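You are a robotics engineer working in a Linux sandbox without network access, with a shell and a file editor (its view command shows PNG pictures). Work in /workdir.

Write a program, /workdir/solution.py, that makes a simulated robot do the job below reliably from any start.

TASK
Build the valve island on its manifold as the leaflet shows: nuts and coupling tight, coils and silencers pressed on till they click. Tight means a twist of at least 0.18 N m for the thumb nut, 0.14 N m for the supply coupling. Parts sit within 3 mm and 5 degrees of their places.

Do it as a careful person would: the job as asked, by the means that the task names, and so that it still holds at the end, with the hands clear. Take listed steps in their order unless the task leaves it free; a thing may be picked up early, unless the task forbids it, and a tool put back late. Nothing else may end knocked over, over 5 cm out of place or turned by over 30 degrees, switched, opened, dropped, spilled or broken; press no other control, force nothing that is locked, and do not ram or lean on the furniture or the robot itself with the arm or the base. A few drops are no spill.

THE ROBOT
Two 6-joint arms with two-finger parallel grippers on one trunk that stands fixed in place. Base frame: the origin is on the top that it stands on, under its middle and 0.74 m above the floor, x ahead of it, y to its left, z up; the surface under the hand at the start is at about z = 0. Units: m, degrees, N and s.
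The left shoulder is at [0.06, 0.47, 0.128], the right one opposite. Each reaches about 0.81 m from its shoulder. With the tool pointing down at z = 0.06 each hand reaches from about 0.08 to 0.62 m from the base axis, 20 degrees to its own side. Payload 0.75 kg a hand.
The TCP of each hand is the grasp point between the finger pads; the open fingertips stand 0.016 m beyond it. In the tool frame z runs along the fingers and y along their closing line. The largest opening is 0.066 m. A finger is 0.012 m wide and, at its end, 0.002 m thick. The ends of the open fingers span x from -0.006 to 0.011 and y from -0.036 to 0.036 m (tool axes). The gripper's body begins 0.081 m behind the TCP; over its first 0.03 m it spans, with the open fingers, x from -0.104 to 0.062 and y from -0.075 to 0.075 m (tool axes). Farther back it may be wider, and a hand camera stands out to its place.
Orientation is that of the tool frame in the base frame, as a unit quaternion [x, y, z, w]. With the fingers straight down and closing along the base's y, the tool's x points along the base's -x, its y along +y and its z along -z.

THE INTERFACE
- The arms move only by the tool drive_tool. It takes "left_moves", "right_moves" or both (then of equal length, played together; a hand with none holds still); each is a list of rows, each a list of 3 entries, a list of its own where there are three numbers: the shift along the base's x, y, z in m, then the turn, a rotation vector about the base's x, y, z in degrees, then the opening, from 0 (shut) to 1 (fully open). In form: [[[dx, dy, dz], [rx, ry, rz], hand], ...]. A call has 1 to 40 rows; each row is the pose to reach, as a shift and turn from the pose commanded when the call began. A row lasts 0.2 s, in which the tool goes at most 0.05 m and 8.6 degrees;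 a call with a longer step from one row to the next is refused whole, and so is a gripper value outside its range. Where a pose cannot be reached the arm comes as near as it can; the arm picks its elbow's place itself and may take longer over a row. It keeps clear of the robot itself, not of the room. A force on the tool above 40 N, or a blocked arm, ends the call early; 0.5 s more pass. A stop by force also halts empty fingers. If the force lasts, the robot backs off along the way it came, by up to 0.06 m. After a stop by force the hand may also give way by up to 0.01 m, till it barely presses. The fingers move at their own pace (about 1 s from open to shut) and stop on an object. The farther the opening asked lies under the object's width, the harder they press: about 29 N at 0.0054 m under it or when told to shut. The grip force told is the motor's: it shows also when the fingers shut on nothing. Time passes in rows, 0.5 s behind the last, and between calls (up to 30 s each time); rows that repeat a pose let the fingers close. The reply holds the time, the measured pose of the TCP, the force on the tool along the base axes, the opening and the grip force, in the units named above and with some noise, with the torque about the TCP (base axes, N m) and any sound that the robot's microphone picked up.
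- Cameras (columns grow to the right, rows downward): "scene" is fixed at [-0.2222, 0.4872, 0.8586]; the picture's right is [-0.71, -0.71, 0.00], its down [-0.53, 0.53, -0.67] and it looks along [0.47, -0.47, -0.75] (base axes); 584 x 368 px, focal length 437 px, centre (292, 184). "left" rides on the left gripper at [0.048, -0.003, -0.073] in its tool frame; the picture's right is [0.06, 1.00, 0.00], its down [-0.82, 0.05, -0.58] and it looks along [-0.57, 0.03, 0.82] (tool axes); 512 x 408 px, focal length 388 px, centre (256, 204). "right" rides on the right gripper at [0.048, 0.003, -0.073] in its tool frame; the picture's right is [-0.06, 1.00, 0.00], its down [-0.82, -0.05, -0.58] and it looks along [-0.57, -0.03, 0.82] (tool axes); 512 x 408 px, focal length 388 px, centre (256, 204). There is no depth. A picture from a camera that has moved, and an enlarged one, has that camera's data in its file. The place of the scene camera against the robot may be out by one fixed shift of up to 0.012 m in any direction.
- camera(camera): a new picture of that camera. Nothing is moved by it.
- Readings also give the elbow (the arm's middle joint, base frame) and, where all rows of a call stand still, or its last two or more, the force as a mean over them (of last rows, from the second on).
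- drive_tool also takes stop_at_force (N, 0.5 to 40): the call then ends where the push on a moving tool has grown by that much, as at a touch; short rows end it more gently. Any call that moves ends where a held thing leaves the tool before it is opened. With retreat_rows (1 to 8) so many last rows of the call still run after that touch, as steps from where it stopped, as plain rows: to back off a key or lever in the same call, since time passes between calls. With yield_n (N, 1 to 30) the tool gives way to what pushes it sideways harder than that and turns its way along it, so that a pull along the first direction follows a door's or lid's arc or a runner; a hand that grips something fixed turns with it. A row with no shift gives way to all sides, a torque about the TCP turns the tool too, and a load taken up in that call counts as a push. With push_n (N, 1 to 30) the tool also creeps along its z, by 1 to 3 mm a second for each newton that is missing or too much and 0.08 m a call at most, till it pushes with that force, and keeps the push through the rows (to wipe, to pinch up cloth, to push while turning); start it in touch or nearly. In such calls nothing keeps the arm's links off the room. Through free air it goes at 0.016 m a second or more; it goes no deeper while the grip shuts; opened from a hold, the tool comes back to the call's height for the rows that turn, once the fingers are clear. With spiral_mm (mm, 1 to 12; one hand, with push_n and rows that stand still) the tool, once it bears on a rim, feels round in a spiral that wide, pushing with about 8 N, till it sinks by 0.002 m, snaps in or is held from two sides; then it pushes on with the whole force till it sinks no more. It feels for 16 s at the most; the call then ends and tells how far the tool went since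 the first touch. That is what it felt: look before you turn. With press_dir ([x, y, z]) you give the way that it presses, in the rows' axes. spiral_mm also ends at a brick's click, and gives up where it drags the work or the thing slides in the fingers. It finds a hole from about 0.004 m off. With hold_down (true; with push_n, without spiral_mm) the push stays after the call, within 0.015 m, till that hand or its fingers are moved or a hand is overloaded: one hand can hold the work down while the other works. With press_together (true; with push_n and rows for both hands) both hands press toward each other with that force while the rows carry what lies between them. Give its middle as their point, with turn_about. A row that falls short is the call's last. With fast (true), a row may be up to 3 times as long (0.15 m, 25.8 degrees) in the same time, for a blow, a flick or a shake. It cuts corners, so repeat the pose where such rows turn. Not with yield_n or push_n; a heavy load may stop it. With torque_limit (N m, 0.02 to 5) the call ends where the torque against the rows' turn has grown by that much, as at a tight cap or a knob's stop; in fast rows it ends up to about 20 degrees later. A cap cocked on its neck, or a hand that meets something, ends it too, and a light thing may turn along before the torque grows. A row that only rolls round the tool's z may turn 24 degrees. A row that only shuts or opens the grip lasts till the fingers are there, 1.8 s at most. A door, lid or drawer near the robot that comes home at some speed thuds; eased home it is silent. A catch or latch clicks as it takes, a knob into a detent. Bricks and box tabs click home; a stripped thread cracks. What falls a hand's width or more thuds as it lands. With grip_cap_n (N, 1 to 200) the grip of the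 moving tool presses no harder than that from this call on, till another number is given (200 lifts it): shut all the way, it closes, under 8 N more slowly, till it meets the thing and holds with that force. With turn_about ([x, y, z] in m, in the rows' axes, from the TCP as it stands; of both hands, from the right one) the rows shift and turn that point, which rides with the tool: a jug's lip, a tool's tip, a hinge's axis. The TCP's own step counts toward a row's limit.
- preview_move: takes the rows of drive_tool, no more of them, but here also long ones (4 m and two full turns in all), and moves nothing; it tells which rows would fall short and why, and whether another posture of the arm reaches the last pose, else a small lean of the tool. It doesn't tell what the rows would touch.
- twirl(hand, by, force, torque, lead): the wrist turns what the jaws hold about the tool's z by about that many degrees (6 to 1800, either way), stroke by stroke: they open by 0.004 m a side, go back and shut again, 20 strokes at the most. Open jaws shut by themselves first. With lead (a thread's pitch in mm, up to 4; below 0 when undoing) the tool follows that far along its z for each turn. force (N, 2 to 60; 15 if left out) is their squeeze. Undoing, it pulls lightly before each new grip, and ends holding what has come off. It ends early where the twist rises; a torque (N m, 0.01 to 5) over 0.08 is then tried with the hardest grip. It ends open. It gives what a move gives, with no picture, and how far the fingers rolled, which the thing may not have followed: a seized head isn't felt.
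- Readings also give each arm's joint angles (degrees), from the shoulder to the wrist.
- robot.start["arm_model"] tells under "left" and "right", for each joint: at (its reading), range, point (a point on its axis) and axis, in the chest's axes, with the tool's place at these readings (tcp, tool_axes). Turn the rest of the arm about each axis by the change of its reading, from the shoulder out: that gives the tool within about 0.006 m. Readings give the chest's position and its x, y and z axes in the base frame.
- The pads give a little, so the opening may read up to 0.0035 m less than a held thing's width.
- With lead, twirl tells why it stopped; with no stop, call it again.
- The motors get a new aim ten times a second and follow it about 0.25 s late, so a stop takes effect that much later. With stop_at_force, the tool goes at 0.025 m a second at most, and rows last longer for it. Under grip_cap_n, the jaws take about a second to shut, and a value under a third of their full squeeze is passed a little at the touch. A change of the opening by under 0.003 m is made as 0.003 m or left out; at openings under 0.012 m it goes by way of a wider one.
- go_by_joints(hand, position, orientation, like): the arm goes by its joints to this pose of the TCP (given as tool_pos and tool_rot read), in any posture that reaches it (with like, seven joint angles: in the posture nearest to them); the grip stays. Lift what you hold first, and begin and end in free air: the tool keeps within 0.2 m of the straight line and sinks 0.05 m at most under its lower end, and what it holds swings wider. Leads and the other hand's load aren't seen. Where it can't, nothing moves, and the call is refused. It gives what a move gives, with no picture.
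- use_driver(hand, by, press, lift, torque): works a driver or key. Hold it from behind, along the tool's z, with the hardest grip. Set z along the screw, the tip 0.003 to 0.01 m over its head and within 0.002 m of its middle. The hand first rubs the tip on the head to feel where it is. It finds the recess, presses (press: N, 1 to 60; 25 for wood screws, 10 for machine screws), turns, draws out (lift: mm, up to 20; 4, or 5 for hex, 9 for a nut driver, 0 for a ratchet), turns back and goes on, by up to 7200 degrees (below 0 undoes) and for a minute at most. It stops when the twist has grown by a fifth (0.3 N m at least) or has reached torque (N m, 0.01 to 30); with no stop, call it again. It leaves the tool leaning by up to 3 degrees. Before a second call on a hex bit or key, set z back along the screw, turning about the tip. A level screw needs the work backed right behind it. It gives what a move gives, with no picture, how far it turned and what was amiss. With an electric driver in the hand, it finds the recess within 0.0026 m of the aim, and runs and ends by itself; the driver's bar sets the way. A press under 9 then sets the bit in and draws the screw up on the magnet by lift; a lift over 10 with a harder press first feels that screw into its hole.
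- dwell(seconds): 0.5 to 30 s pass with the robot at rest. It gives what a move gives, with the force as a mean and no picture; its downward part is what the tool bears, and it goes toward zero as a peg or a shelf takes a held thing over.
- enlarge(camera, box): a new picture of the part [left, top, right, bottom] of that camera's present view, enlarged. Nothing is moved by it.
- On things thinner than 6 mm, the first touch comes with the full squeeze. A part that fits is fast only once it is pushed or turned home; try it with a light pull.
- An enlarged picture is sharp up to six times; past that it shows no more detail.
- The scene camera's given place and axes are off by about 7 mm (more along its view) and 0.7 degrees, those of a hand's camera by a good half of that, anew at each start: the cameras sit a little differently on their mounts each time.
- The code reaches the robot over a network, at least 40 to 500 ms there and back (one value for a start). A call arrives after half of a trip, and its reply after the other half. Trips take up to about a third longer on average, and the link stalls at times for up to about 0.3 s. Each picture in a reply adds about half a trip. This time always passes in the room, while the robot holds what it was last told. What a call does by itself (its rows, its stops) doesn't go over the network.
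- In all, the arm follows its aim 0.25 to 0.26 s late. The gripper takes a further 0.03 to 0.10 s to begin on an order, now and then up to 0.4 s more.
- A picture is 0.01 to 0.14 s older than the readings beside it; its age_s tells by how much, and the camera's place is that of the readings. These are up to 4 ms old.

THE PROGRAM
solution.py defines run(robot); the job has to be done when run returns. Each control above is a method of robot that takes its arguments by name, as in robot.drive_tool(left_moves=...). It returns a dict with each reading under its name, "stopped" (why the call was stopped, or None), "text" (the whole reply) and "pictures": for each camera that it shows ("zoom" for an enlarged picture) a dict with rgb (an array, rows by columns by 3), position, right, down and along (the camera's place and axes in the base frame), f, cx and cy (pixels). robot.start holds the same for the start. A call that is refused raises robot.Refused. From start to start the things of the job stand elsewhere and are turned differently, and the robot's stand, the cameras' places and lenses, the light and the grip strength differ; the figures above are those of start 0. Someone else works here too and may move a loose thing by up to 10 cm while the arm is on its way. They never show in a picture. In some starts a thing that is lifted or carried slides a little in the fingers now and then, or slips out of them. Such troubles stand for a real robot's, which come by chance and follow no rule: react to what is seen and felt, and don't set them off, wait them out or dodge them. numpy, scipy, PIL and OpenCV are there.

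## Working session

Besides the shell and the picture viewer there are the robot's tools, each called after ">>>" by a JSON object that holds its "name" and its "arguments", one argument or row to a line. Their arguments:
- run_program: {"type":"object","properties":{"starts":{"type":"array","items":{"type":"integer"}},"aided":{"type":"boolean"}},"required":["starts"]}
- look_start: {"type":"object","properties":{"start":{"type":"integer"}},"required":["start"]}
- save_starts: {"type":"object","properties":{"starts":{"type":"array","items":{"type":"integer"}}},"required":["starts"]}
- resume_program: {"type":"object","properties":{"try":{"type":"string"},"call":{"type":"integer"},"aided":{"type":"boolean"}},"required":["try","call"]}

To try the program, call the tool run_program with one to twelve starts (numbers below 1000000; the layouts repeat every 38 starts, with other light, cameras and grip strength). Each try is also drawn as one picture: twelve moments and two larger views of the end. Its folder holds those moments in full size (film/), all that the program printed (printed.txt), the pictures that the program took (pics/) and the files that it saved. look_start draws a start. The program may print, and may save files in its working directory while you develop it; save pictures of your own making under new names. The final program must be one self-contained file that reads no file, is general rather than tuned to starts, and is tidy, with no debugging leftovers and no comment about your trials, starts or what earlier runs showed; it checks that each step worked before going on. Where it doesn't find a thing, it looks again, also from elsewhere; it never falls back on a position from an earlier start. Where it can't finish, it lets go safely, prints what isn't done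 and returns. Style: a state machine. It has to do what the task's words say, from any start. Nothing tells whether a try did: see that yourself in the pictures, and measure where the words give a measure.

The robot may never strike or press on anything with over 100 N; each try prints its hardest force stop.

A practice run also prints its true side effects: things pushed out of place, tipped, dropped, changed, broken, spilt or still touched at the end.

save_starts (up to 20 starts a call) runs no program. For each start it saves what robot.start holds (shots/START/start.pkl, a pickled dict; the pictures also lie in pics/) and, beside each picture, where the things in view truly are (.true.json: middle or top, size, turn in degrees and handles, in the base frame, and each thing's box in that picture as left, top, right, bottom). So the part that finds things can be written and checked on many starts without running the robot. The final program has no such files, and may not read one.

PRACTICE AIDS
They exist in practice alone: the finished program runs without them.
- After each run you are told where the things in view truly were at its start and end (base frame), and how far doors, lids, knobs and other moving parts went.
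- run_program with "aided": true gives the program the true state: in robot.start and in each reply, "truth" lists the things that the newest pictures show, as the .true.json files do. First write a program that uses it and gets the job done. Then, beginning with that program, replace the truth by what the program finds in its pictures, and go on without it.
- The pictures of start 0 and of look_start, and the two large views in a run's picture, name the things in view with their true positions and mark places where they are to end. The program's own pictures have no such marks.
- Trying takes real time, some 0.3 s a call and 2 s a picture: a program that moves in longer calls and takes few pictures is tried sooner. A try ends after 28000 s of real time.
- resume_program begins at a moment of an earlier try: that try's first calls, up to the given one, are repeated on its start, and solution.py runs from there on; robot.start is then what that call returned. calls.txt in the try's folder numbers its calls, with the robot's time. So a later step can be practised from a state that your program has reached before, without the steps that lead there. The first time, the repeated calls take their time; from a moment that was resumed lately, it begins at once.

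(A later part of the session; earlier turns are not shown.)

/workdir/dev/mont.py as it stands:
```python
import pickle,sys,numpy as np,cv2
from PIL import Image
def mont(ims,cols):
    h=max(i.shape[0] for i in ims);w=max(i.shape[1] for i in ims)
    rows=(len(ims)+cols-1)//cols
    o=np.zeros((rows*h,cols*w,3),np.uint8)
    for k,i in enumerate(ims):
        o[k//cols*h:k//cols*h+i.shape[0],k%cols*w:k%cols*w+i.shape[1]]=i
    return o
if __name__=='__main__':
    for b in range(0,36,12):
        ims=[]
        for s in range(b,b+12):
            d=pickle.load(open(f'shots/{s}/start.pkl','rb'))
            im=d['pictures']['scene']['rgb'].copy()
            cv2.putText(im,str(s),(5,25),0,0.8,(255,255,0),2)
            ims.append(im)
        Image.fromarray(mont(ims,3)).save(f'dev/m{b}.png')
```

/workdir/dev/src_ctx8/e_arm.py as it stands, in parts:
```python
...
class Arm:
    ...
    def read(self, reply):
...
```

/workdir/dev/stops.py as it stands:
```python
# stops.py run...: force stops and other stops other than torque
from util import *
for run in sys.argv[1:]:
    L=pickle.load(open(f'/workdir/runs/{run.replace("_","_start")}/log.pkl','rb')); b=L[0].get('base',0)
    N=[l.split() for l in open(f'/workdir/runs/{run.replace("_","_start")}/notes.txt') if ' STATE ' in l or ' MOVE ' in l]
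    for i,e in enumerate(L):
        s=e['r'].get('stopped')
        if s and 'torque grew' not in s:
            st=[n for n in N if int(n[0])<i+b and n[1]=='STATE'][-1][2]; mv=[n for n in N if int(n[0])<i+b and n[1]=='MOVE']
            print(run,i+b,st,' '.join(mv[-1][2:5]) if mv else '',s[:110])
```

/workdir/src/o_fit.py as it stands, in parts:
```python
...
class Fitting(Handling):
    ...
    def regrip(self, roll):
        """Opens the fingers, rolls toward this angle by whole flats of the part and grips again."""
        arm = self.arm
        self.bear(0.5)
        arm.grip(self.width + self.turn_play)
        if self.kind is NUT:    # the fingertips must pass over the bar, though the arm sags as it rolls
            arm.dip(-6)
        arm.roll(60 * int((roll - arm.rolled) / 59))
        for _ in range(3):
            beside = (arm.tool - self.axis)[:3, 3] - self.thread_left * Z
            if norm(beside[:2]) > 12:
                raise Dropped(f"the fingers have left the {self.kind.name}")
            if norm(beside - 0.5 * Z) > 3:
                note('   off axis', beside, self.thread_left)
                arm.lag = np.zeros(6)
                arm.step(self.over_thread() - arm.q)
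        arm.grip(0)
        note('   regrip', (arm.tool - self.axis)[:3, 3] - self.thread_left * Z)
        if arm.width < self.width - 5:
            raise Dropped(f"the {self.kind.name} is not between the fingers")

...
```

>>> {"name": "run_program", "arguments": {
  "starts": [16,18,19,21,22,23,24,25],
  "aided": true
}}

```text
start 16: the program ran to its end; ended at 2014 s after 899 calls; force stops 0; side effects: none; picture: runs/035_start16/film.png
truly, at the start (base frame, m): silver air valve middle [0.079, 0.272, 0.03], turned -173.0 degrees; red air valve middle [0.294, 0.26, 0.03], turned 66.0 degrees; silver air valve middle [0.376, 0.106, 0.03], turned -154.0 degrees; blanking block middle [0.384, 0.197, 0.015], turned 63.0 degrees; clamp bar middle [0.378, 0.435, 0.005], turned -74.0 degrees; thumb nut middle [0.196, 0.06, 0.008], turned -156.0 degrees; thumb nut middle [0.238, 0.147, 0.008], turned -134.0 degrees; solenoid coil middle [0.52, -0.288, 0.014], turned 155.0 degrees; solenoid coil middle [0.127, -0.235, 0.014], turned -105.0 degrees; solenoid coil middle [0.19, -0.262, 0.014], turned 73.0 degrees; exhaust silencer middle [0.37, -0.371, 0.009], turned -7.0 degrees; exhaust silencer middle [0.392, -0.267, 0.009], turned 36.0 degrees; supply coupling middle [0.196, -0.389, 0.012], turned 7.0 degrees; leaflet middle [0.565, -0.002, 0.133], turned -100.0 degrees
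truly, at the end (base frame, m): silver air valve middle [0.295, -0.013, 0.074], turned -90.0 degrees; red air valve middle [0.295, -0.051, 0.074], turned -90.0 degrees; silver air valve middle [0.295, -0.127, 0.074], turned -90.0 degrees; blanking block middle [0.295, -0.089, 0.059], turned -90.0 degrees; clamp bar middle [0.278, -0.07, 0.071], turned 90.0 degrees; thumb nut middle [0.277, 0.028, 0.084], turned -123.0 degrees; thumb nut middle [0.277, -0.168, 0.083], turned -126.0 degrees; solenoid coil middle [0.313, -0.127, 0.092], turned -90.0 degrees; solenoid coil middle [0.312, -0.051, 0.092], turned -90.0 degrees; solenoid coil middle [0.313, -0.013, 0.092], turned -90.0 degrees; exhaust silencer middle [0.32, 0.028, 0.064], turned 158.0 degrees; exhaust silencer middle [0.32, -0.168, 0.064], turned 133.0 degrees; supply coupling middle [0.299, 0.07, 0.063], turned -73.0 degrees
The valve island is built.

start 18: the program ran to its end; ended at 2176 s after 912 calls; force stops 0; side effects: none; picture: runs/035_start18/film.png
truly, at the start (base frame, m): silver air valve middle [0.343, 0.305, 0.03], turned -56.0 degrees; red air valve middle [0.109, 0.12, 0.03], turned -4.0 degrees; silver air valve middle [0.435, 0.31, 0.03], turned 5.0 degrees; blanking block middle [0.313, 0.457, 0.015], turned -90.0 degrees; clamp bar middle [0.429, 0.468, 0.005], turned 110.0 degrees; solenoid coil middle [0.162, -0.154, 0.014], turned -2.0 degrees; solenoid coil middle [0.238, -0.275, 0.014], turned -12.0 degrees; solenoid coil middle [0.452, -0.004, 0.014], turned -123.0 degrees; exhaust silencer middle [0.412, -0.143, 0.009], turned -24.0 degrees; exhaust silencer middle [0.372, 0.015, 0.009], turned -169.0 degrees; supply coupling middle [0.462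, -0.416, 0.012], turned 67.0 degrees; leaflet middle [0.604, 0.063, 0.133], turned -87.0 degrees
truly, at the end (base frame, m): silver air valve middle [0.295, -0.027, 0.074], turned -89.0 degrees; red air valve middle [0.295, 0.049, 0.074], turned -90.0 degrees; silver air valve middle [0.295, 0.087, 0.074], turned -90.0 degrees; blanking block middle [0.295, 0.011, 0.059], turned -90.0 degrees; clamp bar middle [0.278, 0.031, 0.071], turned -90.0 degrees; thumb nut middle [0.277, 0.128, 0.084], turned -100.0 degrees; solenoid coil middle [0.312, 0.087, 0.092], turned -90.0 degrees; solenoid coil middle [0.312, 0.049, 0.092], turned -89.0 degrees; solenoid coil middle [0.313, -0.027, 0.092], turned -91.0 degrees; exhaust silencer middle [0.32, 0.128, 0.064], turned 161.0 degrees; supply coupling middle [0.299, 0.17, 0.063], turned 111.0 degrees
While in 'bring': the part slipped out of the left hand
While in 'grasp': the part slipped out of the left hand
The valve island is built.

start 19: the program ran to its end; ended at 2068 s after 885 calls; force stops 0; side effects: none; picture: runs/035_start19/film.png
truly, at the start (base frame, m): silver air valve middle [0.408, 0.044, 0.03], turned 172.0 degrees; red air valve middle [0.403, 0.154, 0.03], turned 72.0 degrees; silver air valve middle [0.413, 0.268, 0.03], turned 122.0 degrees; blanking block middle [0.328, 0.476, 0.015], turned -172.0 degrees; clamp bar middle [0.366, 0.368, 0.005], turned -5.0 degrees; thumb nut middle [0.262, 0.223, 0.008], turned -65.0 degrees; thumb nut middle [0.576, 0.276, 0.008], turned 171.0 degrees; solenoid coil middle [0.186, -0.255, 0.014], turned -63.0 degrees; solenoid coil middle [0.292, -0.455, 0.014], turned -124.0 degrees; solenoid coil middle [0.285, -0.36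, 0.014], turned 103.0 degrees; exhaust silencer middle [0.413, -0.157, 0.009], turned -132.0 degrees; exhaust silencer middle [0.235, -0.319, 0.009], turned -178.0 degrees; supply coupling middle [0.341, -0.271, 0.012], turned -156.0 degrees; leaflet middle [0.586, -0.098, 0.133], turned -81.0 degrees
truly, at the end (base frame, m): silver air valve middle [0.295, -0.077, 0.074], turned -90.0 degrees; red air valve middle [0.295, -0.001, 0.074], turned -90.0 degrees; silver air valve middle [0.295, 0.037, 0.074], turned -90.0 degrees; blanking block middle [0.295, -0.039, 0.059], turned -90.0 degrees; clamp bar middle [0.278, -0.019, 0.071], turned -90.0 degrees; thumb nut middle [0.277, 0.078, 0.084], turned -13.0 degrees; thumb nut middle [0.277, -0.118, 0.083], turned 162.0 degrees; solenoid coil middle [0.313, -0.001, 0.092], turned -90.0 degrees; solenoid coil middle [0.312, -0.077, 0.092], turned -90.0 degrees; solenoid coil middle [0.312, 0.037, 0.092], turned -90.0 degrees; exhaust silencer middle [0.32, 0.078, 0.064], turned 166.0 degrees; exhaust silencer middle [0.32, -0.118, 0.064], turned 112.0 degrees; supply coupling middle [0.299, 0.12, 0.063], turned -138.0 degrees
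The valve island is built.

start 21: the program ran to its end; ended at 1951 s after 854 calls; force stops 2, the hardest at 44 N; side effects: none; picture: runs/035_start21/film.png
truly, at the start (base frame, m): silver air valve middle [0.366, 0.409, 0.03], turned 71.0 degrees; red air valve middle [0.27, 0.553, 0.03], turned -142.0 degrees; silver air valve middle [0.23, 0.453, 0.03], turned 8.0 degrees; blanking block middle [0.074, 0.274, 0.015], turned -80.0 degrees; clamp bar middle [0.09, 0.64, 0.005], turned 13.0 degrees; thumb nut middle [0.516, 0.428, 0.008], turned -61.0 degrees; thumb nut middle [0.422, 0.311, 0.008], turned 5.0 degrees; solenoid coil middle [0.422, 0.076, 0.014], turned -53.0 degrees; solenoid coil middle [0.285, -0.145, 0.014], turned -88.0 degrees; solenoid coil middle [0.265, -0.197, 0.014], turned -91.0 degrees; exhaust silencer middle [0.363, -0.075, 0.009], turned 55.0 degrees; exhaust silencer middle [0.497, -0.257, 0.009], turned -56.0 degrees; supply coupling middle [0.438, -0.021, 0.012], turned -4.0 degrees
truly, at the end (base frame, m): silver air valve middle [0.295, 0.073, 0.074], turned -90.0 degrees; red air valve middle [0.295, 0.149, 0.074], turned -90.0 degrees; silver air valve middle [0.295, 0.187, 0.074], turned -90.0 degrees; blanking block middle [0.295, 0.111, 0.059], turned -90.0 degrees; clamp bar middle [0.278, 0.131, 0.071], turned -90.0 degrees; thumb nut middle [0.277, 0.032, 0.083], turned -139.0 degrees; thumb nut middle [0.277, 0.228, 0.084], turned -33.0 degrees; solenoid coil middle [0.312, 0.187, 0.092], turned -90.0 degrees; solenoid coil middle [0.312, 0.149, 0.092], turned -90.0 degrees; solenoid coil middle [0.313, 0.073, 0.092], turned -90.0 degrees; exhaust silencer middle [0.32, 0.032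, 0.064], turned 95.0 degrees; exhaust silencer middle [0.32, 0.228, 0.064], turned 158.0 degrees; supply coupling middle [0.299, 0.27, 0.063], turned -92.0 degrees
While in 'fasten': the supply coupling is not between the fingers
While in 'fasten': the fingers have left the supply coupling
The valve island is built.

start 22: the program ran to its end; ended at 1891 s after 846 calls; force stops 0; side effects: none; picture: runs/035_start22/film.png
truly, at the start (base frame, m): silver air valve middle [0.158, 0.118, 0.03], turned 153.0 degrees; red air valve middle [0.295, 0.46, 0.03], turned -120.0 degrees; silver air valve middle [0.191, 0.28, 0.03], turned -92.0 degrees; blanking block middle [0.38, 0.547, 0.015], turned -92.0 degrees; clamp bar middle [0.205, 0.623, 0.005], turned -57.0 degrees; thumb nut middle [0.433, 0.145, 0.008], turned 17.0 degrees; thumb nut middle [0.309, 0.523, 0.008], turned -164.0 degrees; solenoid coil middle [0.135, -0.146, 0.014], turned 28.0 degrees; solenoid coil middle [0.083, -0.082, 0.014], turned -11.0 degrees; solenoid coil middle [0.159, -0.255, 0.014], turned -54.0 degrees; exhaust silencer middle [0.38, -0.029, 0.009], turned -19.0 degrees; exhaust silencer middle [0.162, -0.001, 0.009], turned 55.0 degrees; supply coupling middle [0.361, -0.12, 0.012], turned 162.0 degrees
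truly, at the end (base frame, m): silver air valve middle [0.295, 0.187, 0.074], turned -90.0 degrees; red air valve middle [0.295, 0.149, 0.074], turned -89.0 degrees; silver air valve middle [0.295, 0.073, 0.074], turned -90.0 degrees; blanking block middle [0.295, 0.111, 0.059], turned -90.0 degrees; clamp bar middle [0.278, 0.129, 0.071], turned 90.0 degrees; thumb nut middle [0.277, 0.228, 0.084], turned 41.0 degrees; thumb nut middle [0.277, 0.032, 0.083], turned 124.0 degrees; solenoid coil middle [0.312, 0.149, 0.092], turned -90.0 degrees; solenoid coil middle [0.312, 0.187, 0.092], turned -90.0 degrees; solenoid coil middle [0.312, 0.073, 0.092], turned -90.0 degrees; exhaust silencer middle [0.32, 0.032, 0.064], turned -12.0 degrees; exhaust silencer middle [0.32, 0.228, 0.064], turned 110.0 degrees; supply coupling middle [0.299, 0.27, 0.063], turned 47.0 degrees
The valve island is built.

start 23: the program ran to its end; ended at 2211 s after 957 calls; force stops 0; side effects: none; picture: runs/035_start23/film.png
truly, at the start (base frame, m): silver air valve middle [0.316, 0.425, 0.03], turned -83.0 degrees; red air valve middle [0.472, 0.212, 0.03], turned -47.0 degrees; silver air valve middle [0.096, 0.184, 0.03], turned -94.0 degrees; blanking block middle [0.18, 0.362, 0.015], turned 20.0 degrees; clamp bar middle [0.266, 0.648, 0.005], turned 11.0 degrees; thumb nut middle [0.354, 0.366, 0.008], turned -177.0 degrees; thumb nut middle [0.393, 0.198, 0.008], turned 133.0 degrees; solenoid coil middle [0.422, 0.042, 0.014], turned -70.0 degrees; solenoid coil middle [0.44, -0.181, 0.014], turned -128.0 degrees; exhaust silencer middle [0.263, -0.104, 0.009], turned -51.0 degrees; exhaust silencer middle [0.288, -0.18, 0.009], turned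 118.0 degrees; supply coupling middle [0.191, -0.046, 0.012], turned -115.0 degrees; leaflet middle [0.625, 0.17, 0.133], turned -87.0 degrees
truly, at the end (base frame, m): silver air valve middle [0.295, 0.073, 0.074], turned -91.0 degrees; red air valve middle [0.295, 0.149, 0.074], turned -90.0 degrees; silver air valve middle [0.295, 0.187, 0.074], turned -90.0 degrees; blanking block middle [0.295, 0.111, 0.059], turned -90.0 degrees; clamp bar middle [0.278, 0.131, 0.071], turned -90.0 degrees; thumb nut middle [0.277, 0.228, 0.084], turned -144.0 degrees; thumb nut middle [0.277, 0.032, 0.083], turned 143.0 degrees; solenoid coil middle [0.312, 0.149, 0.092], turned -90.0 degrees; solenoid coil middle [0.312, 0.187, 0.092], turned -90.0 degrees; solenoid coil middle [0.313, 0.073, 0.092], turned -90.0 degrees; exhaust silencer middle [0.32, 0.228, 0.064], turned -177.0 degrees; exhaust silencer middle [0.32, 0.032, 0.064], turned -174.0 degrees; supply coupling middle [0.299, 0.27, 0.063], turned 164.0 degrees
While in 'relay': the part slipped out of the left hand
While in 'relay': the part slipped out of the right hand
The valve island is built.

start 24: the program ran to its end; ended at 2426 s after 1024 calls; force stops 0; side effects: none; picture: runs/035_start24/film.png
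truly, at the start (base frame, m): silver air valve middle [0.391, 0.117, 0.03], turned -55.0 degrees; red air valve middle [0.307, 0.077, 0.03], turned -51.0 degrees; silver air valve middle [0.431, 0.254, 0.03], turned 111.0 degrees; blanking block middle [0.084, 0.318, 0.015], turned -84.0 degrees; clamp bar middle [0.118, 0.204, 0.005], turned -18.0 degrees; thumb nut middle [0.44, -0.171, 0.008], turned 117.0 degrees; thumb nut middle [0.428, -0.065, 0.008], turned 37.0 degrees; solenoid coil middle [0.205, -0.473, 0.014], turned 35.0 degrees; solenoid coil middle [0.283, -0.416, 0.014], turned 32.0 degrees; solenoid coil middle [0.434, -0.269, 0.014], turned 37.0 degrees; exhaust silencer middle [0.44, -0.359, 0.009], turned -169.0 degrees; exhaust silencer middle [0.362, -0.428, 0.009], turned 130.0 degrees; supply coupling middle [0.097, -0.315, 0.012], turned 169.0 degrees; leaflet middle [0.593, -0.076, 0.133], turned -87.0 degrees
truly, at the end (base frame, m): silver air valve middle [0.295, -0.227, 0.074], turned -90.0 degrees; red air valve middle [0.295, -0.151, 0.074], turned -90.0 degrees; silver air valve middle [0.295, -0.113, 0.074], turned -90.0 degrees; blanking block middle [0.295, -0.189, 0.059], turned -91.0 degrees; clamp bar middle [0.278, -0.169, 0.071], turned 90.0 degrees; thumb nut middle [0.277, -0.072, 0.084], turned -56.0 degrees; thumb nut middle [0.277, -0.268, 0.083], turned -22.0 degrees; solenoid coil middle [0.313, -0.227, 0.092], turned -91.0 degrees; solenoid coil middle [0.313, -0.151, 0.092], turned -90.0 degrees; solenoid coil middle [0.312, -0.113, 0.092], turned -90.0 degrees; exhaust silencer middle [0.32, -0.268, 0.064], turned 129.0 degrees; exhaust silencer middle [0.32, -0.072, 0.064], turned -94.0 degrees; supply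 coupling middle [0.299, -0.03, 0.063], turned 164.0 degrees
While in 'relay': the part slipped out of the left hand
While in 'relay': the part slipped out of the right hand
The valve island is built.

start 25: the program ran to its end; ended at 2051 s after 866 calls; force stops 0; side effects: none; picture: runs/035_start25/film.png
truly, at the start (base frame, m): silver air valve middle [0.148, -0.172, 0.03], turned -105.0 degrees; red air valve middle [0.075, 0.269, 0.03], turned -78.0 degrees; silver air valve middle [0.273, 0.175, 0.03], turned -51.0 degrees; blanking block middle [0.448, 0.031, 0.015], turned 112.0 degrees; clamp bar middle [0.382, 0.202, 0.005], turned -120.0 degrees; thumb nut middle [0.462, -0.097, 0.008], turned 77.0 degrees; thumb nut middle [0.397, 0.359, 0.008], turned 151.0 degrees; solenoid coil middle [0.376, -0.366, 0.014], turned -90.0 degrees; solenoid coil middle [0.244, -0.448, 0.014], turned -127.0 degrees; solenoid coil middle [0.537, -0.443, 0.014], turned 110.0 degrees; exhaust silencer middle [0.333, -0.424, 0.009], turned 40.0 degrees; exhaust silencer middle [0.436, -0.263, 0.009], turned 91.0 degrees; supply coupling middle [0.373, -0.252, 0.012], turned 152.0 degrees; leaflet middle [0.601, -0.165, 0.133], turned -92.0 degrees
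truly, at the end (base frame, m): silver air valve middle [0.295, -0.113, 0.074], turned -90.0 degrees; red air valve middle [0.295, -0.151, 0.074], turned -90.0 degrees; silver air valve middle [0.295, -0.227, 0.074], turned -90.0 degrees; blanking block middle [0.295, -0.189, 0.059], turned -89.0 degrees; clamp bar middle [0.278, -0.169, 0.071], turned 90.0 degrees; thumb nut middle [0.277, -0.072, 0.084], turned 161.0 degrees; thumb nut middle [0.277, -0.268, 0.083], turned 141.0 degrees; solenoid coil middle [0.313, -0.151, 0.092], turned -90.0 degrees; solenoid coil middle [0.312, -0.113, 0.092], turned -90.0 degrees; solenoid coil middle [0.312, -0.227, 0.092], turned -91.0 degrees; exhaust silencer middle [0.32, -0.072, 0.064], turned -85.0 degrees; exhaust silencer middle [0.32, -0.268, 0.064], turned 35.0 degrees; supply coupling middle [0.299, -0.03, 0.063], turned -74.0 degrees
The valve island is built.
```

```bash
cd /workdir/dev && cat > fin.py <<'EOF'
# fin.py run...: last true places (aided runs), twists, troubles
from util import *
import re
for run in sys.argv[1:]:
    d=f'/workdir/runs/{run.replace("_","_start")}'; L=pickle.load(open(d+'/log.pkl','rb')); N=open(d+'/notes.txt').read().splitlines()
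    best=None
    for e in L[::-1]:
        T=[t for t in e['r'].get('truth',[]) if t['name']!='leaflet' and t['centre'][2]>0.05]
        if len(T)==13: best=T; break
    z=' '.join('%s%d'%(t['name'].split()[-1][:2],round(t['centre'][2]*1000)) for t in best) if best else 'no full view'
    tw=[re.sub(r'0\.|x','',l[l.index('('):l.index(')')+1]) for l in N if ' tighten ' in l]
    print(run,z,'|',' '.join(tw),'| miss',sum('MISSED' in l for l in N),'moves',sum(' MOVE ' in l for l in N),'offaxis',sum('off axis' in l for l in N))
EOF
python3 fin.py 035_16 035_18 035_19 035_21 035_22 035_23 035_24 035_25; python3 stops.py 035_21; grep -n TROUBLE ../runs/035_start21/notes.txt
```

```text
035_16 no full view | (20 25 27 32 33) (18 20 18 19 21 23 21 25 24) (30 32) (20 25 33) | miss 0 moves 28 offaxis 20
035_18 no full view | (21 25 35 36) (18 20 19 22 24 28 26 25 26) (33 36) (26 31) | miss 0 moves 25 offaxis 17
035_19 no full view | (29 28 36 38) (21 25 24 24 32 30) (21 25 26) | miss 0 moves 23 offaxis 15
035_21 va74 va74 va74 bl59 ba71 nu83 nu84 co92 co92 co92 si64 si64 co63 | (21 31 35) (19 23 20 29 31 33) () (17 27 24 36 40) | miss 2 moves 22 offaxis 22
035_22 va74 va74 va74 bl59 ba71 nu84 nu83 co92 co92 co92 si64 si64 co63 | (26 34 36) (20 24 25 29) (16 24 34 16 25 28 29 28 27) (27 22 16 28 33 26 13 26 31) (32 32) (20 28 29) | miss 0 moves 21 offaxis 19
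035_23 va74 va74 va74 bl59 ba71 nu84 nu83 co92 co92 co92 si64 si64 co63 | (17 25 34 39) (19 24 24 24 25 28 29 32) (33 36) (24 28 32) | miss 0 moves 28 offaxis 18
035_24 va74 va74 va74 bl59 ba71 nu84 nu83 co92 co92 co92 si64 si64 co63 | (19 24 27 34 38) (13 15 18 23 17 18 21 23 20) (33 38) (19 23 28 36) | miss 4 moves 32 offaxis 31
035_25 no full view | (17 26 30 38) (18 17 20 20 27 29 31 34) (25 24 24 35 32) | miss 1 moves 24 offaxis 23
035_21 768 fasten supply coupling left stopped in row 17 (left hand): the arm was blocked (hand on something outside); the commanded pose is now the 
035_21 786 fasten supply coupling left stopped in row 15 (left hand): the arm was blocked (hand on something outside); the commanded pose is now the 
035_21 789 fasten supply coupling left stopped in row 3 (left hand): the force on the tool passed its limit at 44 N (the readings are from after the 
035_21 796 fasten supply coupling left stopped in row 4 (left hand): the arm was blocked (hand on something outside); the commanded pose is now the m
035_21 799 fasten supply coupling left stopped in row 3 (left hand): the force on the tool passed its limit at 40 N (the readings are from after the 
677:749 TROUBLE the supply coupling is not between the fingers
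695:768 TROUBLE the fingers have left the supply coupling
```

```bash
cd /workdir; ls; wc -l src/*.py solution.py; cat build.sh; ls -d */ | head -30; ls tries 2>/dev/null | tail -12
```

```text
build.sh
dev
pics
runs
shots
solution.py
src
start0
    83 src/a_geom.py
   160 src/b_shape.py
   175 src/c_fit.py
    76 src/d_chain.py
   206 src/e_arm.py
   146 src/f_things.py
    71 src/f_zkinds.py
    85 src/g_calib.py
   106 src/h_map.py
   211 src/i_parts.py
   148 src/j_plan.py
    81 src/k_scene.py
   210 src/l_look.py
    94 src/m_moves.py
   170 src/n_hand.py
   213 src/o_fit.py
   220 src/p_job.py
  2532 solution.py
  4987 total
#!/bin/bash
# usage: build.sh [experiment file] [snapshot.pkl] -> development build
cd /workdir
{ cat $(ls src/*.py) $1
  if [ -n "$2" ]; then python3 -c "
import base64,zlib;print('import base64,zlib,pickle\nSNAP=pickle.loads(zlib.decompress(base64.b64decode(%r)))'%base64.b64encode(zlib.compress(open('$2','rb').read())))"; else echo "SNAP=None"; fi
  cat dev/shim.py; } > solution.py
python3 -c "import ast;ast.parse(open('solution.py').read())"
dev/
pics/
runs/
shots/
src/
start0/
```

```bash
cd /workdir; cat src/p_job.py
```

```text
# ---------------------------------------------------------------------------------------------
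# The job, as a state machine: each state is a method that returns the next state.
# ---------------------------------------------------------------------------------------------

MOST_ATTEMPTS = 20    # for each seat, counting relays and searches
MOST_TROUBLES = 25


class Job:
    def __init__(self, robot):
        self.robot = robot
        self.scene = Scene([Arm(robot, name) for name in ("left", "right")])
        self.eyes = Eyes(self.scene)
        self.seat = self.move = self.hand = self.last_place = None
        self.fallen = set()    # the kinds of which a part was dropped
        self.surveys = self.troubles = 0

    def run(self, state):
        while state:
            note('STATE', state.__name__)
            try:
                state = state()
            except (Trouble, self.robot.Refused) as trouble:
                print(f"While in '{state.__name__}': {trouble}")
                note('TROUBLE', trouble)
                self.troubles += 1
                if state == self.finish:
                    state = None
                elif self.troubles > MOST_TROUBLES:
                    state = self.finish
                elif self.scene.leaflet is None:
                    state = self.survey
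                else:
                    state = self.after_drop if isinstance(trouble, Dropped) else self.recover
        undone = [seat.name for seat in self.scene.seats if not seat.filled]
        print("Not done: " + ", ".join(undone) if undone else "The valve island is built.")

    def begin(self):
        self.eyes.raise_arms()
        return self.survey

    def whole_table(self):
        self.surveys += 1
        return self.eyes.survey(self.surveys - 1)

    def survey(self):
        if self.surveys == 3:
            return self.finish
        views = self.whole_table()
        self.eyes.find_manifold(views)
        self.eyes.find_leaflet_and_tape(views)
        self.eyes.calibrate_close(views)
        snapshot(self.eyes, 'calibrated')
        self.eyes.take_stock(views, SMALL_KINDS + [BAR])
        return self.choose

    def choose(self):
        snapshot(self.eyes, 'choose')
        self.hand = None
        self.seat = self.scene.next_seat()
        if self.seat is None or self.seat.attempts == MOST_ATTEMPTS:
            return self.finish
        self.seat.attempts += 1
        moves = [Moves(self.scene, self.seat, part).best() for part in self.scene.loose if part.kind is self.seat.kind]
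        self.move = min(moves, key=lambda move: move.cost - 100 * move.part.perched, default=None)
        if self.move is None:
            return self.search
        note('MOVE', self.seat.name, self.move.arm.name, self.move.grip, self.move.cost, self.move.relay, self.move.part.place, self.move.goal[:3, 3])
        if np.isinf(self.move.cost):
            print(f"No way to take the {self.seat.kind.name} as it seems to lie")
            self.seat.attempts = min(self.seat.attempts + 3, MOST_ATTEMPTS)
            self.lose(self.move.part)
            return self.search
        self.hand = Fitting(self.eyes, self.move, self.seat)
        return self.approach

    def search(self):
        """Looks for the part that the seat needs: where it was last, then all over the table."""
        kind, scene = self.seat.kind, self.scene
        if self.last_place is not None:
            place, self.last_place = self.last_place, None
            self.eyes.take_stock(self.eyes.look_round(place), [kind], self.fallen)
            for part in scene.loose:
                part.confirmed |= part.kind is kind and norm(part.place - place) < 10
        else:
            self.eyes.take_stock(self.whole_table(), [kind], self.fallen)
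            self.fallen.add(kind)
            self.seat.attempts = min(self.seat.attempts + 2 * (scene.missing(kind) > 0), MOST_ATTEMPTS)
        return self.choose

    def lose(self, part):
        self.scene.loose.remove(part)
        self.last_place = part.place

    def approach(self):
        hand = self.hand
        hand.hover()
        if not hand.sight_part():
            self.lose(self.hand.part)
            return self.search
        if hand.reach_in():
            return self.push_over if hand.part.on_edge else self.grasp
        hand.part.barred.add((hand.arm, hand.grip))
        hand.lift(40)
        return self.choose

    def push_over(self):
        self.hand.push_over()
        self.lose(self.hand.part)
        return self.search

    def grasp(self):
        hand = self.hand
        good = hand.grasp()
        self.lose(self.hand.part)
        if not good:
            hand.arm.grip(max(hand.width, hand.arm.width) + hand.play)
            hand.lift(50)
            self.fallen.add(hand.kind)
            return self.search
        if hand.part.perched and hand.kind.fixing == "screw":
            hand.plan_strokes()
            hand.stay_on_axis(max(hand.part.T[2, 3] - hand.goal[2, 3], 0))
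            if hand.on_thread():
                return self.fasten
        hand.lift(25 if hand.part.perched else 20)
        self.last_place = None
        return self.relay if self.move.relay else self.bring

    def relay(self):
        part = self.hand.part
        self.hand.set_down()
        if part.vague:
            self.last_place = part.place
            return self.search
        self.scene.loose.append(part)
        return self.choose

    def put_down(self):
        hand = self.hand
        hand.goal = Moves(self.scene, self.seat, hand.part).place_to_put_down(hand.arm, hand.grip)
        return self.relay

    def bring(self):
        hand = self.hand
        if hand.kind.fixing == "screw":
            hand.plan_strokes()
        hand.carry(self.seat.entry + 22)
        hand.look_over()
        return self.slide_on if hand.well_held() else self.put_down

    def slide_on(self):
        return self.fasten if self.hand.slide_on() else self.put_down

    def fasten(self):
        hand = self.hand
        if hand.kind.fixing != "screw":
            fast = hand.press_home()
        else:
            fast = hand.screw_loosely() if self.seat.waits_for else hand.screw_home()
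        hand.release()
        return self.inspect if fast else self.inspect_loose

    def inspect(self, fast=True):
        """Looks at the seat, from up to three sides, till it is clear how its part sits."""
        seat, views, fits = self.seat, [], []
        seat.filled = True    # while the arm moves round it
        while len(fits) < 3:
            fits.append(self.eyes.inspect(self.hand.arm, seat, views))
            truth_note(seat.kind)
            error = twist_of(inv(self.scene.manifold @ seat.local) @ fits[-1].T)
            seated = norm(error[:2]) < 2 and -3 < error[2] < (1.4 if seat.kind is NUT else 1.8) and norm(error[3:5]) < 3.5
            if fast and seated and fits[-1].quality > 0.4:
                return self.choose
            if not fast and fits[-1].quality > 0.5:
                break
        seat.filled = False
        best = max(fits, key=lambda found: found.quality)
        if best.quality > 0.4:
            self.scene.loose.append(Part(seat.kind, best.T))
            return self.choose
        self.fallen.add(seat.kind)
        self.last_place = best.T[:2, 3]
        return self.search

    def inspect_loose(self):
        return self.inspect(fast=False)

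    def after_drop(self):
        hand = self.hand
        self.fallen.add(hand.kind)
        self.last_place = hand.arm.tool[:2, 3]
        at_seat = norm(hand.part_pose[:3, 3] - (self.scene.manifold @ self.seat.local)[:3, 3]) < self.seat.entry + 30
        hand.arm.grip(hand.width + SEAT_PLAY)
        hand.lift(50)
        self.robot.dwell(seconds=3)
        return self.inspect_loose if at_seat else self.search

    def recover(self):
        if self.hand and self.hand.holding:
            self.hand.lift(30)
            return self.put_down
        if self.eyes.busy:
            arm = self.eyes.busy
            arm.go(drawn_in(arm, shift(z=40) @ arm.tool))
        return self.choose

    def finish(self):
        """Lets go of anything that is still held, where it can rest, and takes the hands clear."""
        if self.hand and self.hand.holding:
            self.hand.arm.go(shift(z=-self.hand.arm.tool[2, 3]) @ self.hand.arm.tool, 8, stop_at_force=15)
            self.hand.release()
        self.eyes.park()


def run(robot):
    job = Job(robot)
    job.run(job.begin)
```

```bash
cd /workdir; cat src/n_hand.py src/o_fit.py
```

```text
# ---------------------------------------------------------------------------------------------
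# Handling a part: picking it up, carrying it and setting it down.
# ---------------------------------------------------------------------------------------------

class Handling:
    """One move of one part. `held` is the part's pose in the tool's frame."""

    def __init__(self, eyes, move):
        self.eyes, self.scene, self.arm, self.part, self.goal = eyes, eyes.scene, move.arm, move.part, move.goal
        self.kind, self.grip, self.play = move.part.kind, move.grip, move.play
        self.held = self.taken = inv(self.kind.grips[move.grip])
        self.width = self.kind.widths[move.grip]
        self.doubt = (2, 0.5)    # how far the camera may be from where it is thought to be

    @property
    def part_pose(self):
        return self.arm.tool @ self.held

    @property
    def holding(self):
        return self.arm.opening == 0 and self.arm.width > 8

    def tool_for(self, T):
        return T @ inv(self.held)

    def error(self):
        """How the part stands against its goal, in the goal's frame."""
        return twist_of(inv(self.goal) @ self.part_pose)

    def lift(self, height, step=20):
        T = shift(z=height) @ self.arm.tool
        self.arm.go(drawn_in(self.arm, T) if height > 25 else T, step)

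    def hover(self):
        """Takes the open fingers to just above the part, back along the tool if there is room."""
        arm, part = self.arm, self.part
        grasp = self.tool_for(part.T)
        arm.drift, arm.opening = np.eye(4), min(self.width + self.play, OPEN)
        rise = apply(part.T, self.kind.shape.corners)[:, 2].max() + 12 - apply(grasp, fingers(round(arm.opening)).corners)[:, 2].min()
        way_back = np.array([grasp @ shift(z=share * rise / grasp[2, 2]) for share in (0.25, 0.5, 0.75, 1)])
        free = np.isfinite(strain(arm, way_back) + crowding(arm, way_back, arm.opening, self.scene.relief(but=part))).all()
        self.eyes.travel(arm, [way_back[-1]] * int(free) + [drawn_in(arm, shift(z=rise) @ grasp)])

    def sight_part(self):
        """Looks at the part once more; tells whether it still lies there."""
        arm, part, shape = self.arm, self.part, self.kind.shape
        view = arm.look()
        blockers = self.scene.blockers(view)
        if part.perched:
            self.measure_island(view, part.T)
            found = fit(shape, part.T, [view], belief([1.5] * 3 + [3] * 3), blockers[:1])
            part.T = found.T
            return found.quality > 0.35
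        colours = self.scene.colours(view)
        start = slid_along(shape, part.T, [colours], self.scene.blockers, 9)[1]
        found = fit(shape, part.T, [view], on_table(part.T, 5, 1.5), blockers, (3.5, 2, 1.2), start)
        note('hover', self.kind.name, evidence(shape, found.T, colours, blockers), found.quality, true_part(self.kind, part.place))
        keep('hover', kind=self.kind.name, T=found.T, camera=view.camera, mount=arm.mount, width=arm.width)
        if found.quality < 0.48 or evidence(shape, found.T, colours, blockers) < 10:
            return part.confirmed
        close = arm.enlarge(view, apply(found.T, shape.corners))
        closer = fit(shape, found.T, [close], on_table(found.T, 5, 2), blockers, (1.5, 0.7, 0.4))
        T = closer.T if closer.quality > 0.4 else found.T
        note('   close', closer.quality, twist_of(inv(part.T) @ T))
        part.T = settled(self.kind, T)
        arm.drift = shift(z=(apply(part.T, shape.middle) - apply(T, shape.middle))[2])
        keep('hover', kind=self.kind.name, T=T, camera=close.camera, mount=arm.mount, width=arm.width)
        return True

    def reach_in(self):
        """Brings the open fingers round the part; tells whether they got there."""
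        arm, grasp = self.arm, self.tool_for(self.part.T)
        if not arm.can_reach(grasp):
            note('CANNOT REACH')
            return False
        for _ in range(3):
            stop = arm.go(grasp, 10, stop_at_force=25)
            gap = np.abs(twist_of(inv(grasp) @ arm.tool)[:3]).max()
            if stop or gap < 1.6:
                break
        note('reached', gap, stop)
        return gap < 2.8

    def grasp(self):
        """Centres the fingers on the part and shuts them; tells whether they stand as far apart as they should."""
        arm, part = self.arm, self.part
        view = arm.look()
        found = fit(self.kind.shape, part.T, [view], on_table(part.T, 1.5, 0.5), self.scene.blockers(view)[:1 if part.perched else None])
        keep('hover', kind=self.kind.name, T=found.T, camera=view.camera, mount=arm.mount, width=arm.width)
        T = found.T if found.quality > 0.48 else part.T
        note('between', found.quality, twist_of(inv(part.T) @ found.T), (inv(arm.tool) @ T - self.held)[:3, 3])
        for _ in range(4):
            if norm((self.part_pose - T)[:2, 3]) > (0.8 if self.kind.fixing == "screw" else 1.8):
                arm.nudge(self.held[:3, 3], T[:3, 3], 0)
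        beside = twist_of(inv(arm.tool) @ T @ inv(self.held))
        arm.grip(0)
        note('gripped', arm.width, self.width, arm.reply[arm.name + '_gripper_force'], beside)
        self.held = self.taken = from_twist(beside * [1, 0, 1, 0, 1, 0]) @ self.held
        if part.vague and self.holding:
            self.width = arm.width + 1
        return -5 < arm.width - self.width < 2

    def push_over(self):
        self.arm.go(self.arm.tool @ shift(y=(self.arm.opening - BAR_HEIGHT) / 2 + 11), 4, stop_at_force=20)
        self.lift(50)

    def carry(self, height):
        load = apply(self.held, self.kind.shape.probes)
        self.eyes.travel(self.arm, [drawn_in(self.arm, self.tool_for(shift(z=height) @ self.goal))], load=load)
        if not self.holding:
            raise Dropped(f"the {self.arm.name} hand is empty")

    def measure_held(self, view, reaches=(2.5, 1.2, 0.6)):
        """The part is most likely where it was taken; a clearly better fit shows that it has slid."""
        tool, shape = self.arm.tool, self.kind.shape
        A = adjoint(shift(z=-8) @ self.taken)
        blockers = [own_fingers(view, 0.8)]

        def fitted(spread, reaches, swing=0):
            start = tool @ shift(z=8) @ spin(Y, swing) @ shift(z=-8) @ self.held
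            return fit(shape, tool @ self.taken, [view], A.T @ belief(spread) @ A, blockers, reaches, start)

        firm = fitted([1, 0.4, 1, 0.5, 0.5, 0.5], reaches)
        slid = max((fitted([4, 0.5, 4, 1, 5, 1], (5, 3) + reaches, swing) for swing in (range(-9, 10, 3) if self.kind is BAR else [0])),
                   key=lambda found: found.amount)
        found = slid if slid.amount > 1.15 * firm.amount else firm
        keep('held', kind=self.kind.name, T=found.T, before=tool @ self.taken, camera=view.camera, mount=self.arm.mount, width=self.arm.width)
        note('held', firm.quality, slid.quality, found.amount, twist_of(inv(self.taken) @ inv(tool) @ found.T), 'SLID' * (found is slid))
        self.held = inv(tool) @ found.T
        if found is slid:
            self.taken = self.held

    def measure_island(self, view, part_pose):
        """Corrects the arm's pose by where the view shows the manifold and what is fitted on it."""
        arm, manifold = self.arm, self.scene.manifold
        blockers = [own_fingers(view), (self.kind.shape, part_pose, 1.5)]
        island, prior = self.scene.island(), as_seen(view, manifold, *self.doubt)
        found = max((fit(island, manifold, [view], prior, blockers, wider + (1.2, 0.6)) for wider in ((4, 2.5), (1.2,))),
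                    key=lambda found: found.amount)
        self.doubt = (0.8, 0.2)
        keep('island', T=found.T, camera=view.camera, filled=[s.filled for s in self.scene.seats])
        change = manifold @ inv(found.T)
        note('island', found.quality, found.amount, twist_of(inv(self.goal) @ change @ self.goal))
        arm.drift = change @ arm.drift
        view.camera = change @ view.camera

    def sink(self, height):
        """Lowers the part straight down to a height over its goal, levelling it on the way."""
        x, y, _, _, _, turn = self.error()
        self.arm.go(self.tool_for(shift(z=height) @ self.goal @ shift(x, y) @ spin(Z, turn)), 4, free=False, hold=2)
        note('sunk', height, self.error(), self.arm.reply['stopped'], self.arm.reply.get('heard'))

    def release(self, play=SEAT_PLAY):
        self.arm.push(0.5)
        self.arm.grip(self.width + play)
        note('released', self.error())
        self.lift(25, 8)
        self.lift(30)

    def set_down(self):
        arm = self.arm
        self.carry(30)
        if not self.part.vague:
            self.measure_held(arm.look())
        arm.go(self.tool_for(shift(z=6) @ self.goal), 10)
        arm.go(shift(z=self.goal[2, 3] - 5 - self.part_pose[2, 3]) @ arm.tool, 4, free=False, hold=2)
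        self.part.T, self.part.confirmed, self.part.barred = settled(self.kind, self.part_pose), False, set()
        self.release(TABLE_PLAY)


# ---------------------------------------------------------------------------------------------
# Fitting a part: sliding it onto its seat, and pressing or screwing it home.
# ---------------------------------------------------------------------------------------------

# Aims beside the measured one, along the tool's x and y, for a part that does not go on.
DITHERS = [(0, 0), (0, 0), (1.4, 0), (-1.4, 0), (0, 1.2), (0, -1.2), (2.6, 0), (-2.6, 0)]
PITCH = 1.25
WRIST_FRICTION = 0.05    # N m; it shows in the twist that is read
TWIST_MARGIN = 0.06


class Fitting(Handling):
    def __init__(self, eyes, move, seat):
        super().__init__(eyes, move)
        self.seat = seat
        self.sector = self.turn_play = self.axis = self.thread_left = None

    def look_over(self, closely=False):
        view = self.arm.look()
        self.measure_held(view)
        self.measure_island(view, self.part_pose)
        if closely:
            self.measure_held(self.arm.enlarge(view, apply(self.part_pose, self.kind.shape.corners), 1.1), (1.2, 0.6, 0.35))
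        note('error', self.error())

    def well_held(self):
        """Whether the part can go onto its seat as it now sits in the fingers."""
        if self.kind.fixing == "screw":
            return norm(self.held[:2, 3]) < 2.5 and angle_between(self.held[:3, 2], -Z) < 3
        tool = self.tool_for(self.goal)[None]
        relief = self.scene.relief()
        return np.isfinite(strain(self.arm, tool) + crowding(self.arm, tool, self.width, relief, (0,)))[0]

    def align(self, dither):
        arm, height = self.arm, self.seat.entry + 5
        arm.go(self.tool_for(shift(z=height) @ self.goal), 8)
        self.look_over(closely=True)
        if norm(self.error()[:2]) > 3:
            arm.go(self.tool_for(shift(z=height) @ self.goal), 8)
        if abs(self.error()[2] - height) > 2:
            arm.dip(self.error()[2] - height)
        aim = self.goal[:3, 3] + arm.tool[:3, :2] @ dither
        for _ in range(12):
            turn = 0 if self.kind.round else self.error()[5]
            if np.hypot(norm((self.part_pose[:3, 3] - aim)[:2]), turn * RAD * self.kind.shape.radius) < 0.8:
                break
            arm.nudge(self.held[:3, 3], aim, -turn)
        note('aligned', dither, self.error(), _)

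    def slide_on(self):
        for dither in DITHERS:
            self.align(dither)
            snapshot(self.eyes, 'aligned')
            self.arm.clicked = False
            self.arm.dip(self.error()[2] - self.seat.entry + 6, free=False, hold=2)
            note('dipped', self.error()); truth_note(self.kind)
            if self.catch_thread() if self.kind.fixing == "screw" else self.enter():
                return True
            note('MISSED'); truth_note(self.kind)
            self.lift(self.seat.entry + 8 - self.error()[2], 8)
            self.look_over()
            if not self.well_held():
                break
        return False

    def enter(self):
        self.sink(max(self.seat.entry - 12, -3))
        if self.kind is BAR:
            self.look_over()
        error = self.error()
        return error[2] < self.seat.entry - 5.5 and (self.kind is not BAR or abs(error[4]) < 2.5)

    def press_home(self):
        """Presses the part down; tells whether it has clicked, if it is one that clicks."""
        arm = self.arm
        if self.seat.entry > 10:
            self.sink(-3)
        posture = arm.q
        for force in (6, 12, 18, 24, 30) if self.kind.fixing == "snap" else (8,):
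            if not arm.clicked:
                arm.push(force, posture)
                note('pushed', force, self.error(), arm.reply[arm.name + '_force'], arm.reply['stopped'], arm.reply.get('heard'))
        return arm.clicked or self.kind.fixing == "set"

    def plan_strokes(self):
        """Finds the sector in which the wrist can roll over the seat and how wide the fingers can open in it,
        and turns the goal to the roll from which the camera sees most of the manifold."""
        arm = self.arm
        rolls = np.arange(-164, 165, 4)
        q = np.tile(arm.joints_for(self.tool_for(self.goal)), (len(rolls), 1))
        q[:, 5] = arm.chain.hand * rolls
        tools = arm.tool_at(q)
        relief, choices = self.scene.relief(), []
        for play in TURN_PLAYS:
            free = np.isfinite(crowding(arm, tools, self.width + play, relief, (2,)))
            sectors = np.flatnonzero(np.diff(np.r_[0, free, 0])).reshape(-1, 2) - [0, 1]
            first, last = max(sectors, key=np.ptp, default=(0, 0))
            choices.append(((rolls[last] - rolls[first] - 16) // 60, play, first, last))
        _, self.turn_play, first, last = max(choices)
        self.sector = rolls[first], rolls[last]
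        note('sector', self.sector, self.turn_play)
        if np.ptp(self.sector) < 64:
            raise Trouble(f"no room to turn the {self.kind.name}")
        starts = tools[first + 1:max(first + 2, last - 40)]    # these leave a first stroke that catches the thread
        start = starts[np.argmax(outlook(arm, shift(z=self.seat.entry) @ starts, self.scene.manifold))]
        self.goal = self.goal @ spin(Z, heading(inv(self.goal) @ start @ self.held))

    def over_thread(self):
        """The posture in which the hand is over the thread, at the part's height."""
        return np.r_[self.arm.joints_for(shift(z=self.thread_left) @ self.axis)[:5], self.arm.q[5]]

    def bear(self, force):
        self.arm.push(force, self.over_thread(), 2)

    def stay_on_axis(self, thread_left):
        self.thread_left = thread_left
        self.axis = shift(z=-thread_left) @ self.arm.tool

    def stroke(self, most=360, twist=0.12):
        """Rolls the wrist on, to the end of its sector at most; tells whether the twist stopped it."""
        arm, before = self.arm, self.arm.rolled
        stop = arm.roll(min(self.sector[1] - before, most), torque_limit=twist)
        self.thread_left = max(self.thread_left - PITCH * (arm.rolled - before) / 360, 0)
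        note('stroke', arm.rolled - before, self.error()[:5], self.thread_left, '%.2fx' % arm.twist, arm.width, stop and 'STOP', arm.reply.get('heard')); truth_note(self.kind)
        return stop

    def regrip(self, roll):
        """Opens the fingers, rolls toward this angle by whole flats of the part and grips again."""
        arm = self.arm
        self.bear(0.5)
        arm.grip(self.width + self.turn_play)
        if self.kind is NUT:    # the fingertips must pass over the bar, though the arm sags as it rolls
            arm.dip(-6)
        arm.roll(60 * int((roll - arm.rolled) / 59))
        for _ in range(3):
            beside = (arm.tool - self.axis)[:3, 3] - self.thread_left * Z
            if norm(beside[:2]) > 12:
                raise Dropped(f"the fingers have left the {self.kind.name}")
            if norm(beside - 0.5 * Z) > 3:
                note('   off axis', beside, self.thread_left)
                arm.lag = np.zeros(6)
                arm.step(self.over_thread() - arm.q)
        arm.grip(0)
        note('   regrip', (arm.tool - self.axis)[:3, 3] - self.thread_left * Z)
        if arm.width < self.width - 5:
            raise Dropped(f"the {self.kind.name} is not between the fingers")

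    def on_thread(self):
        """Pulls lightly: a part that the thread holds does not come up."""
        arm = self.arm
        before = self.error()[2]
        self.bear(-5)
        note('pulled', self.error()[2] - before, self.error(), arm.reply[arm.name + '_force']); truth_note(self.kind)
        if self.error()[2] - before > 2.5:
            return False
        self.bear(2)
        return True

    def catch_thread(self):
        arm = self.arm
        arm.push(4)
        note('pushed', self.error()); truth_note(self.kind)
        self.stay_on_axis(self.kind.thread)
        self.stroke()
        return self.on_thread()

    def run_down(self, height):
        """Turns the part till so much of its thread is left; tells whether the twist stopped it first."""
        while self.thread_left > height + 0.05:
            if self.arm.rolled > self.sector[1] - 10:
                self.regrip(self.sector[0])
            if self.stroke((self.thread_left - height) / PITCH * 360):
                return True
        return False

    def screw_loosely(self):
        """Leaves the part just short of its seat; if it has come to bear, it is undone a little."""
        if self.run_down(0.4) and self.thread_left < 2:
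            self.regrip(self.sector[1])
            self.arm.roll(max(self.sector[0] - self.arm.rolled, -300))
        self.bear(0.5)
        return True

    def tighten(self):
        """Turns on in small steps; tells the highest twist that the part has borne twice running."""
        arm, twists = self.arm, [0, 0]
        enough = self.kind.tight + WRIST_FRICTION + TWIST_MARGIN
        for _ in range(9):
            if arm.rolled > self.sector[1] - 5 or min(twists[-2:]) > enough:
                break
            arm.roll(5)
            twists.append(arm.twist)
        note('tighten', ['%.2fx' % t for t in twists[2:]], arm.width, arm.reply.get('heard')); truth_note(self.kind)
        return np.minimum(twists[1:], twists[:-1]).max() - WRIST_FRICTION

    def screw_home(self):
        """Runs the part down its thread and tightens it; tells whether it is tight."""
        arm, borne = self.arm, 0.0
        for _ in range(int(3600 / (np.ptp(self.sector) // 60 * 60)) + 10):
            if arm.rolled > self.sector[1] - 10:
                self.regrip(self.sector[0])
            if self.stroke(twist=min(0.12 + max(borne, 0), self.kind.tight + 0.06)):
                self.bear(0.5)
                borne = self.tighten()
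                self.bear(0.5)
                if borne > self.kind.tight + TWIST_MARGIN:
                    return True
                if arm.rolled - self.sector[0] > 58:
                    self.regrip(self.sector[0])
        self.bear(0.5)
        return borne > self.kind.tight
```

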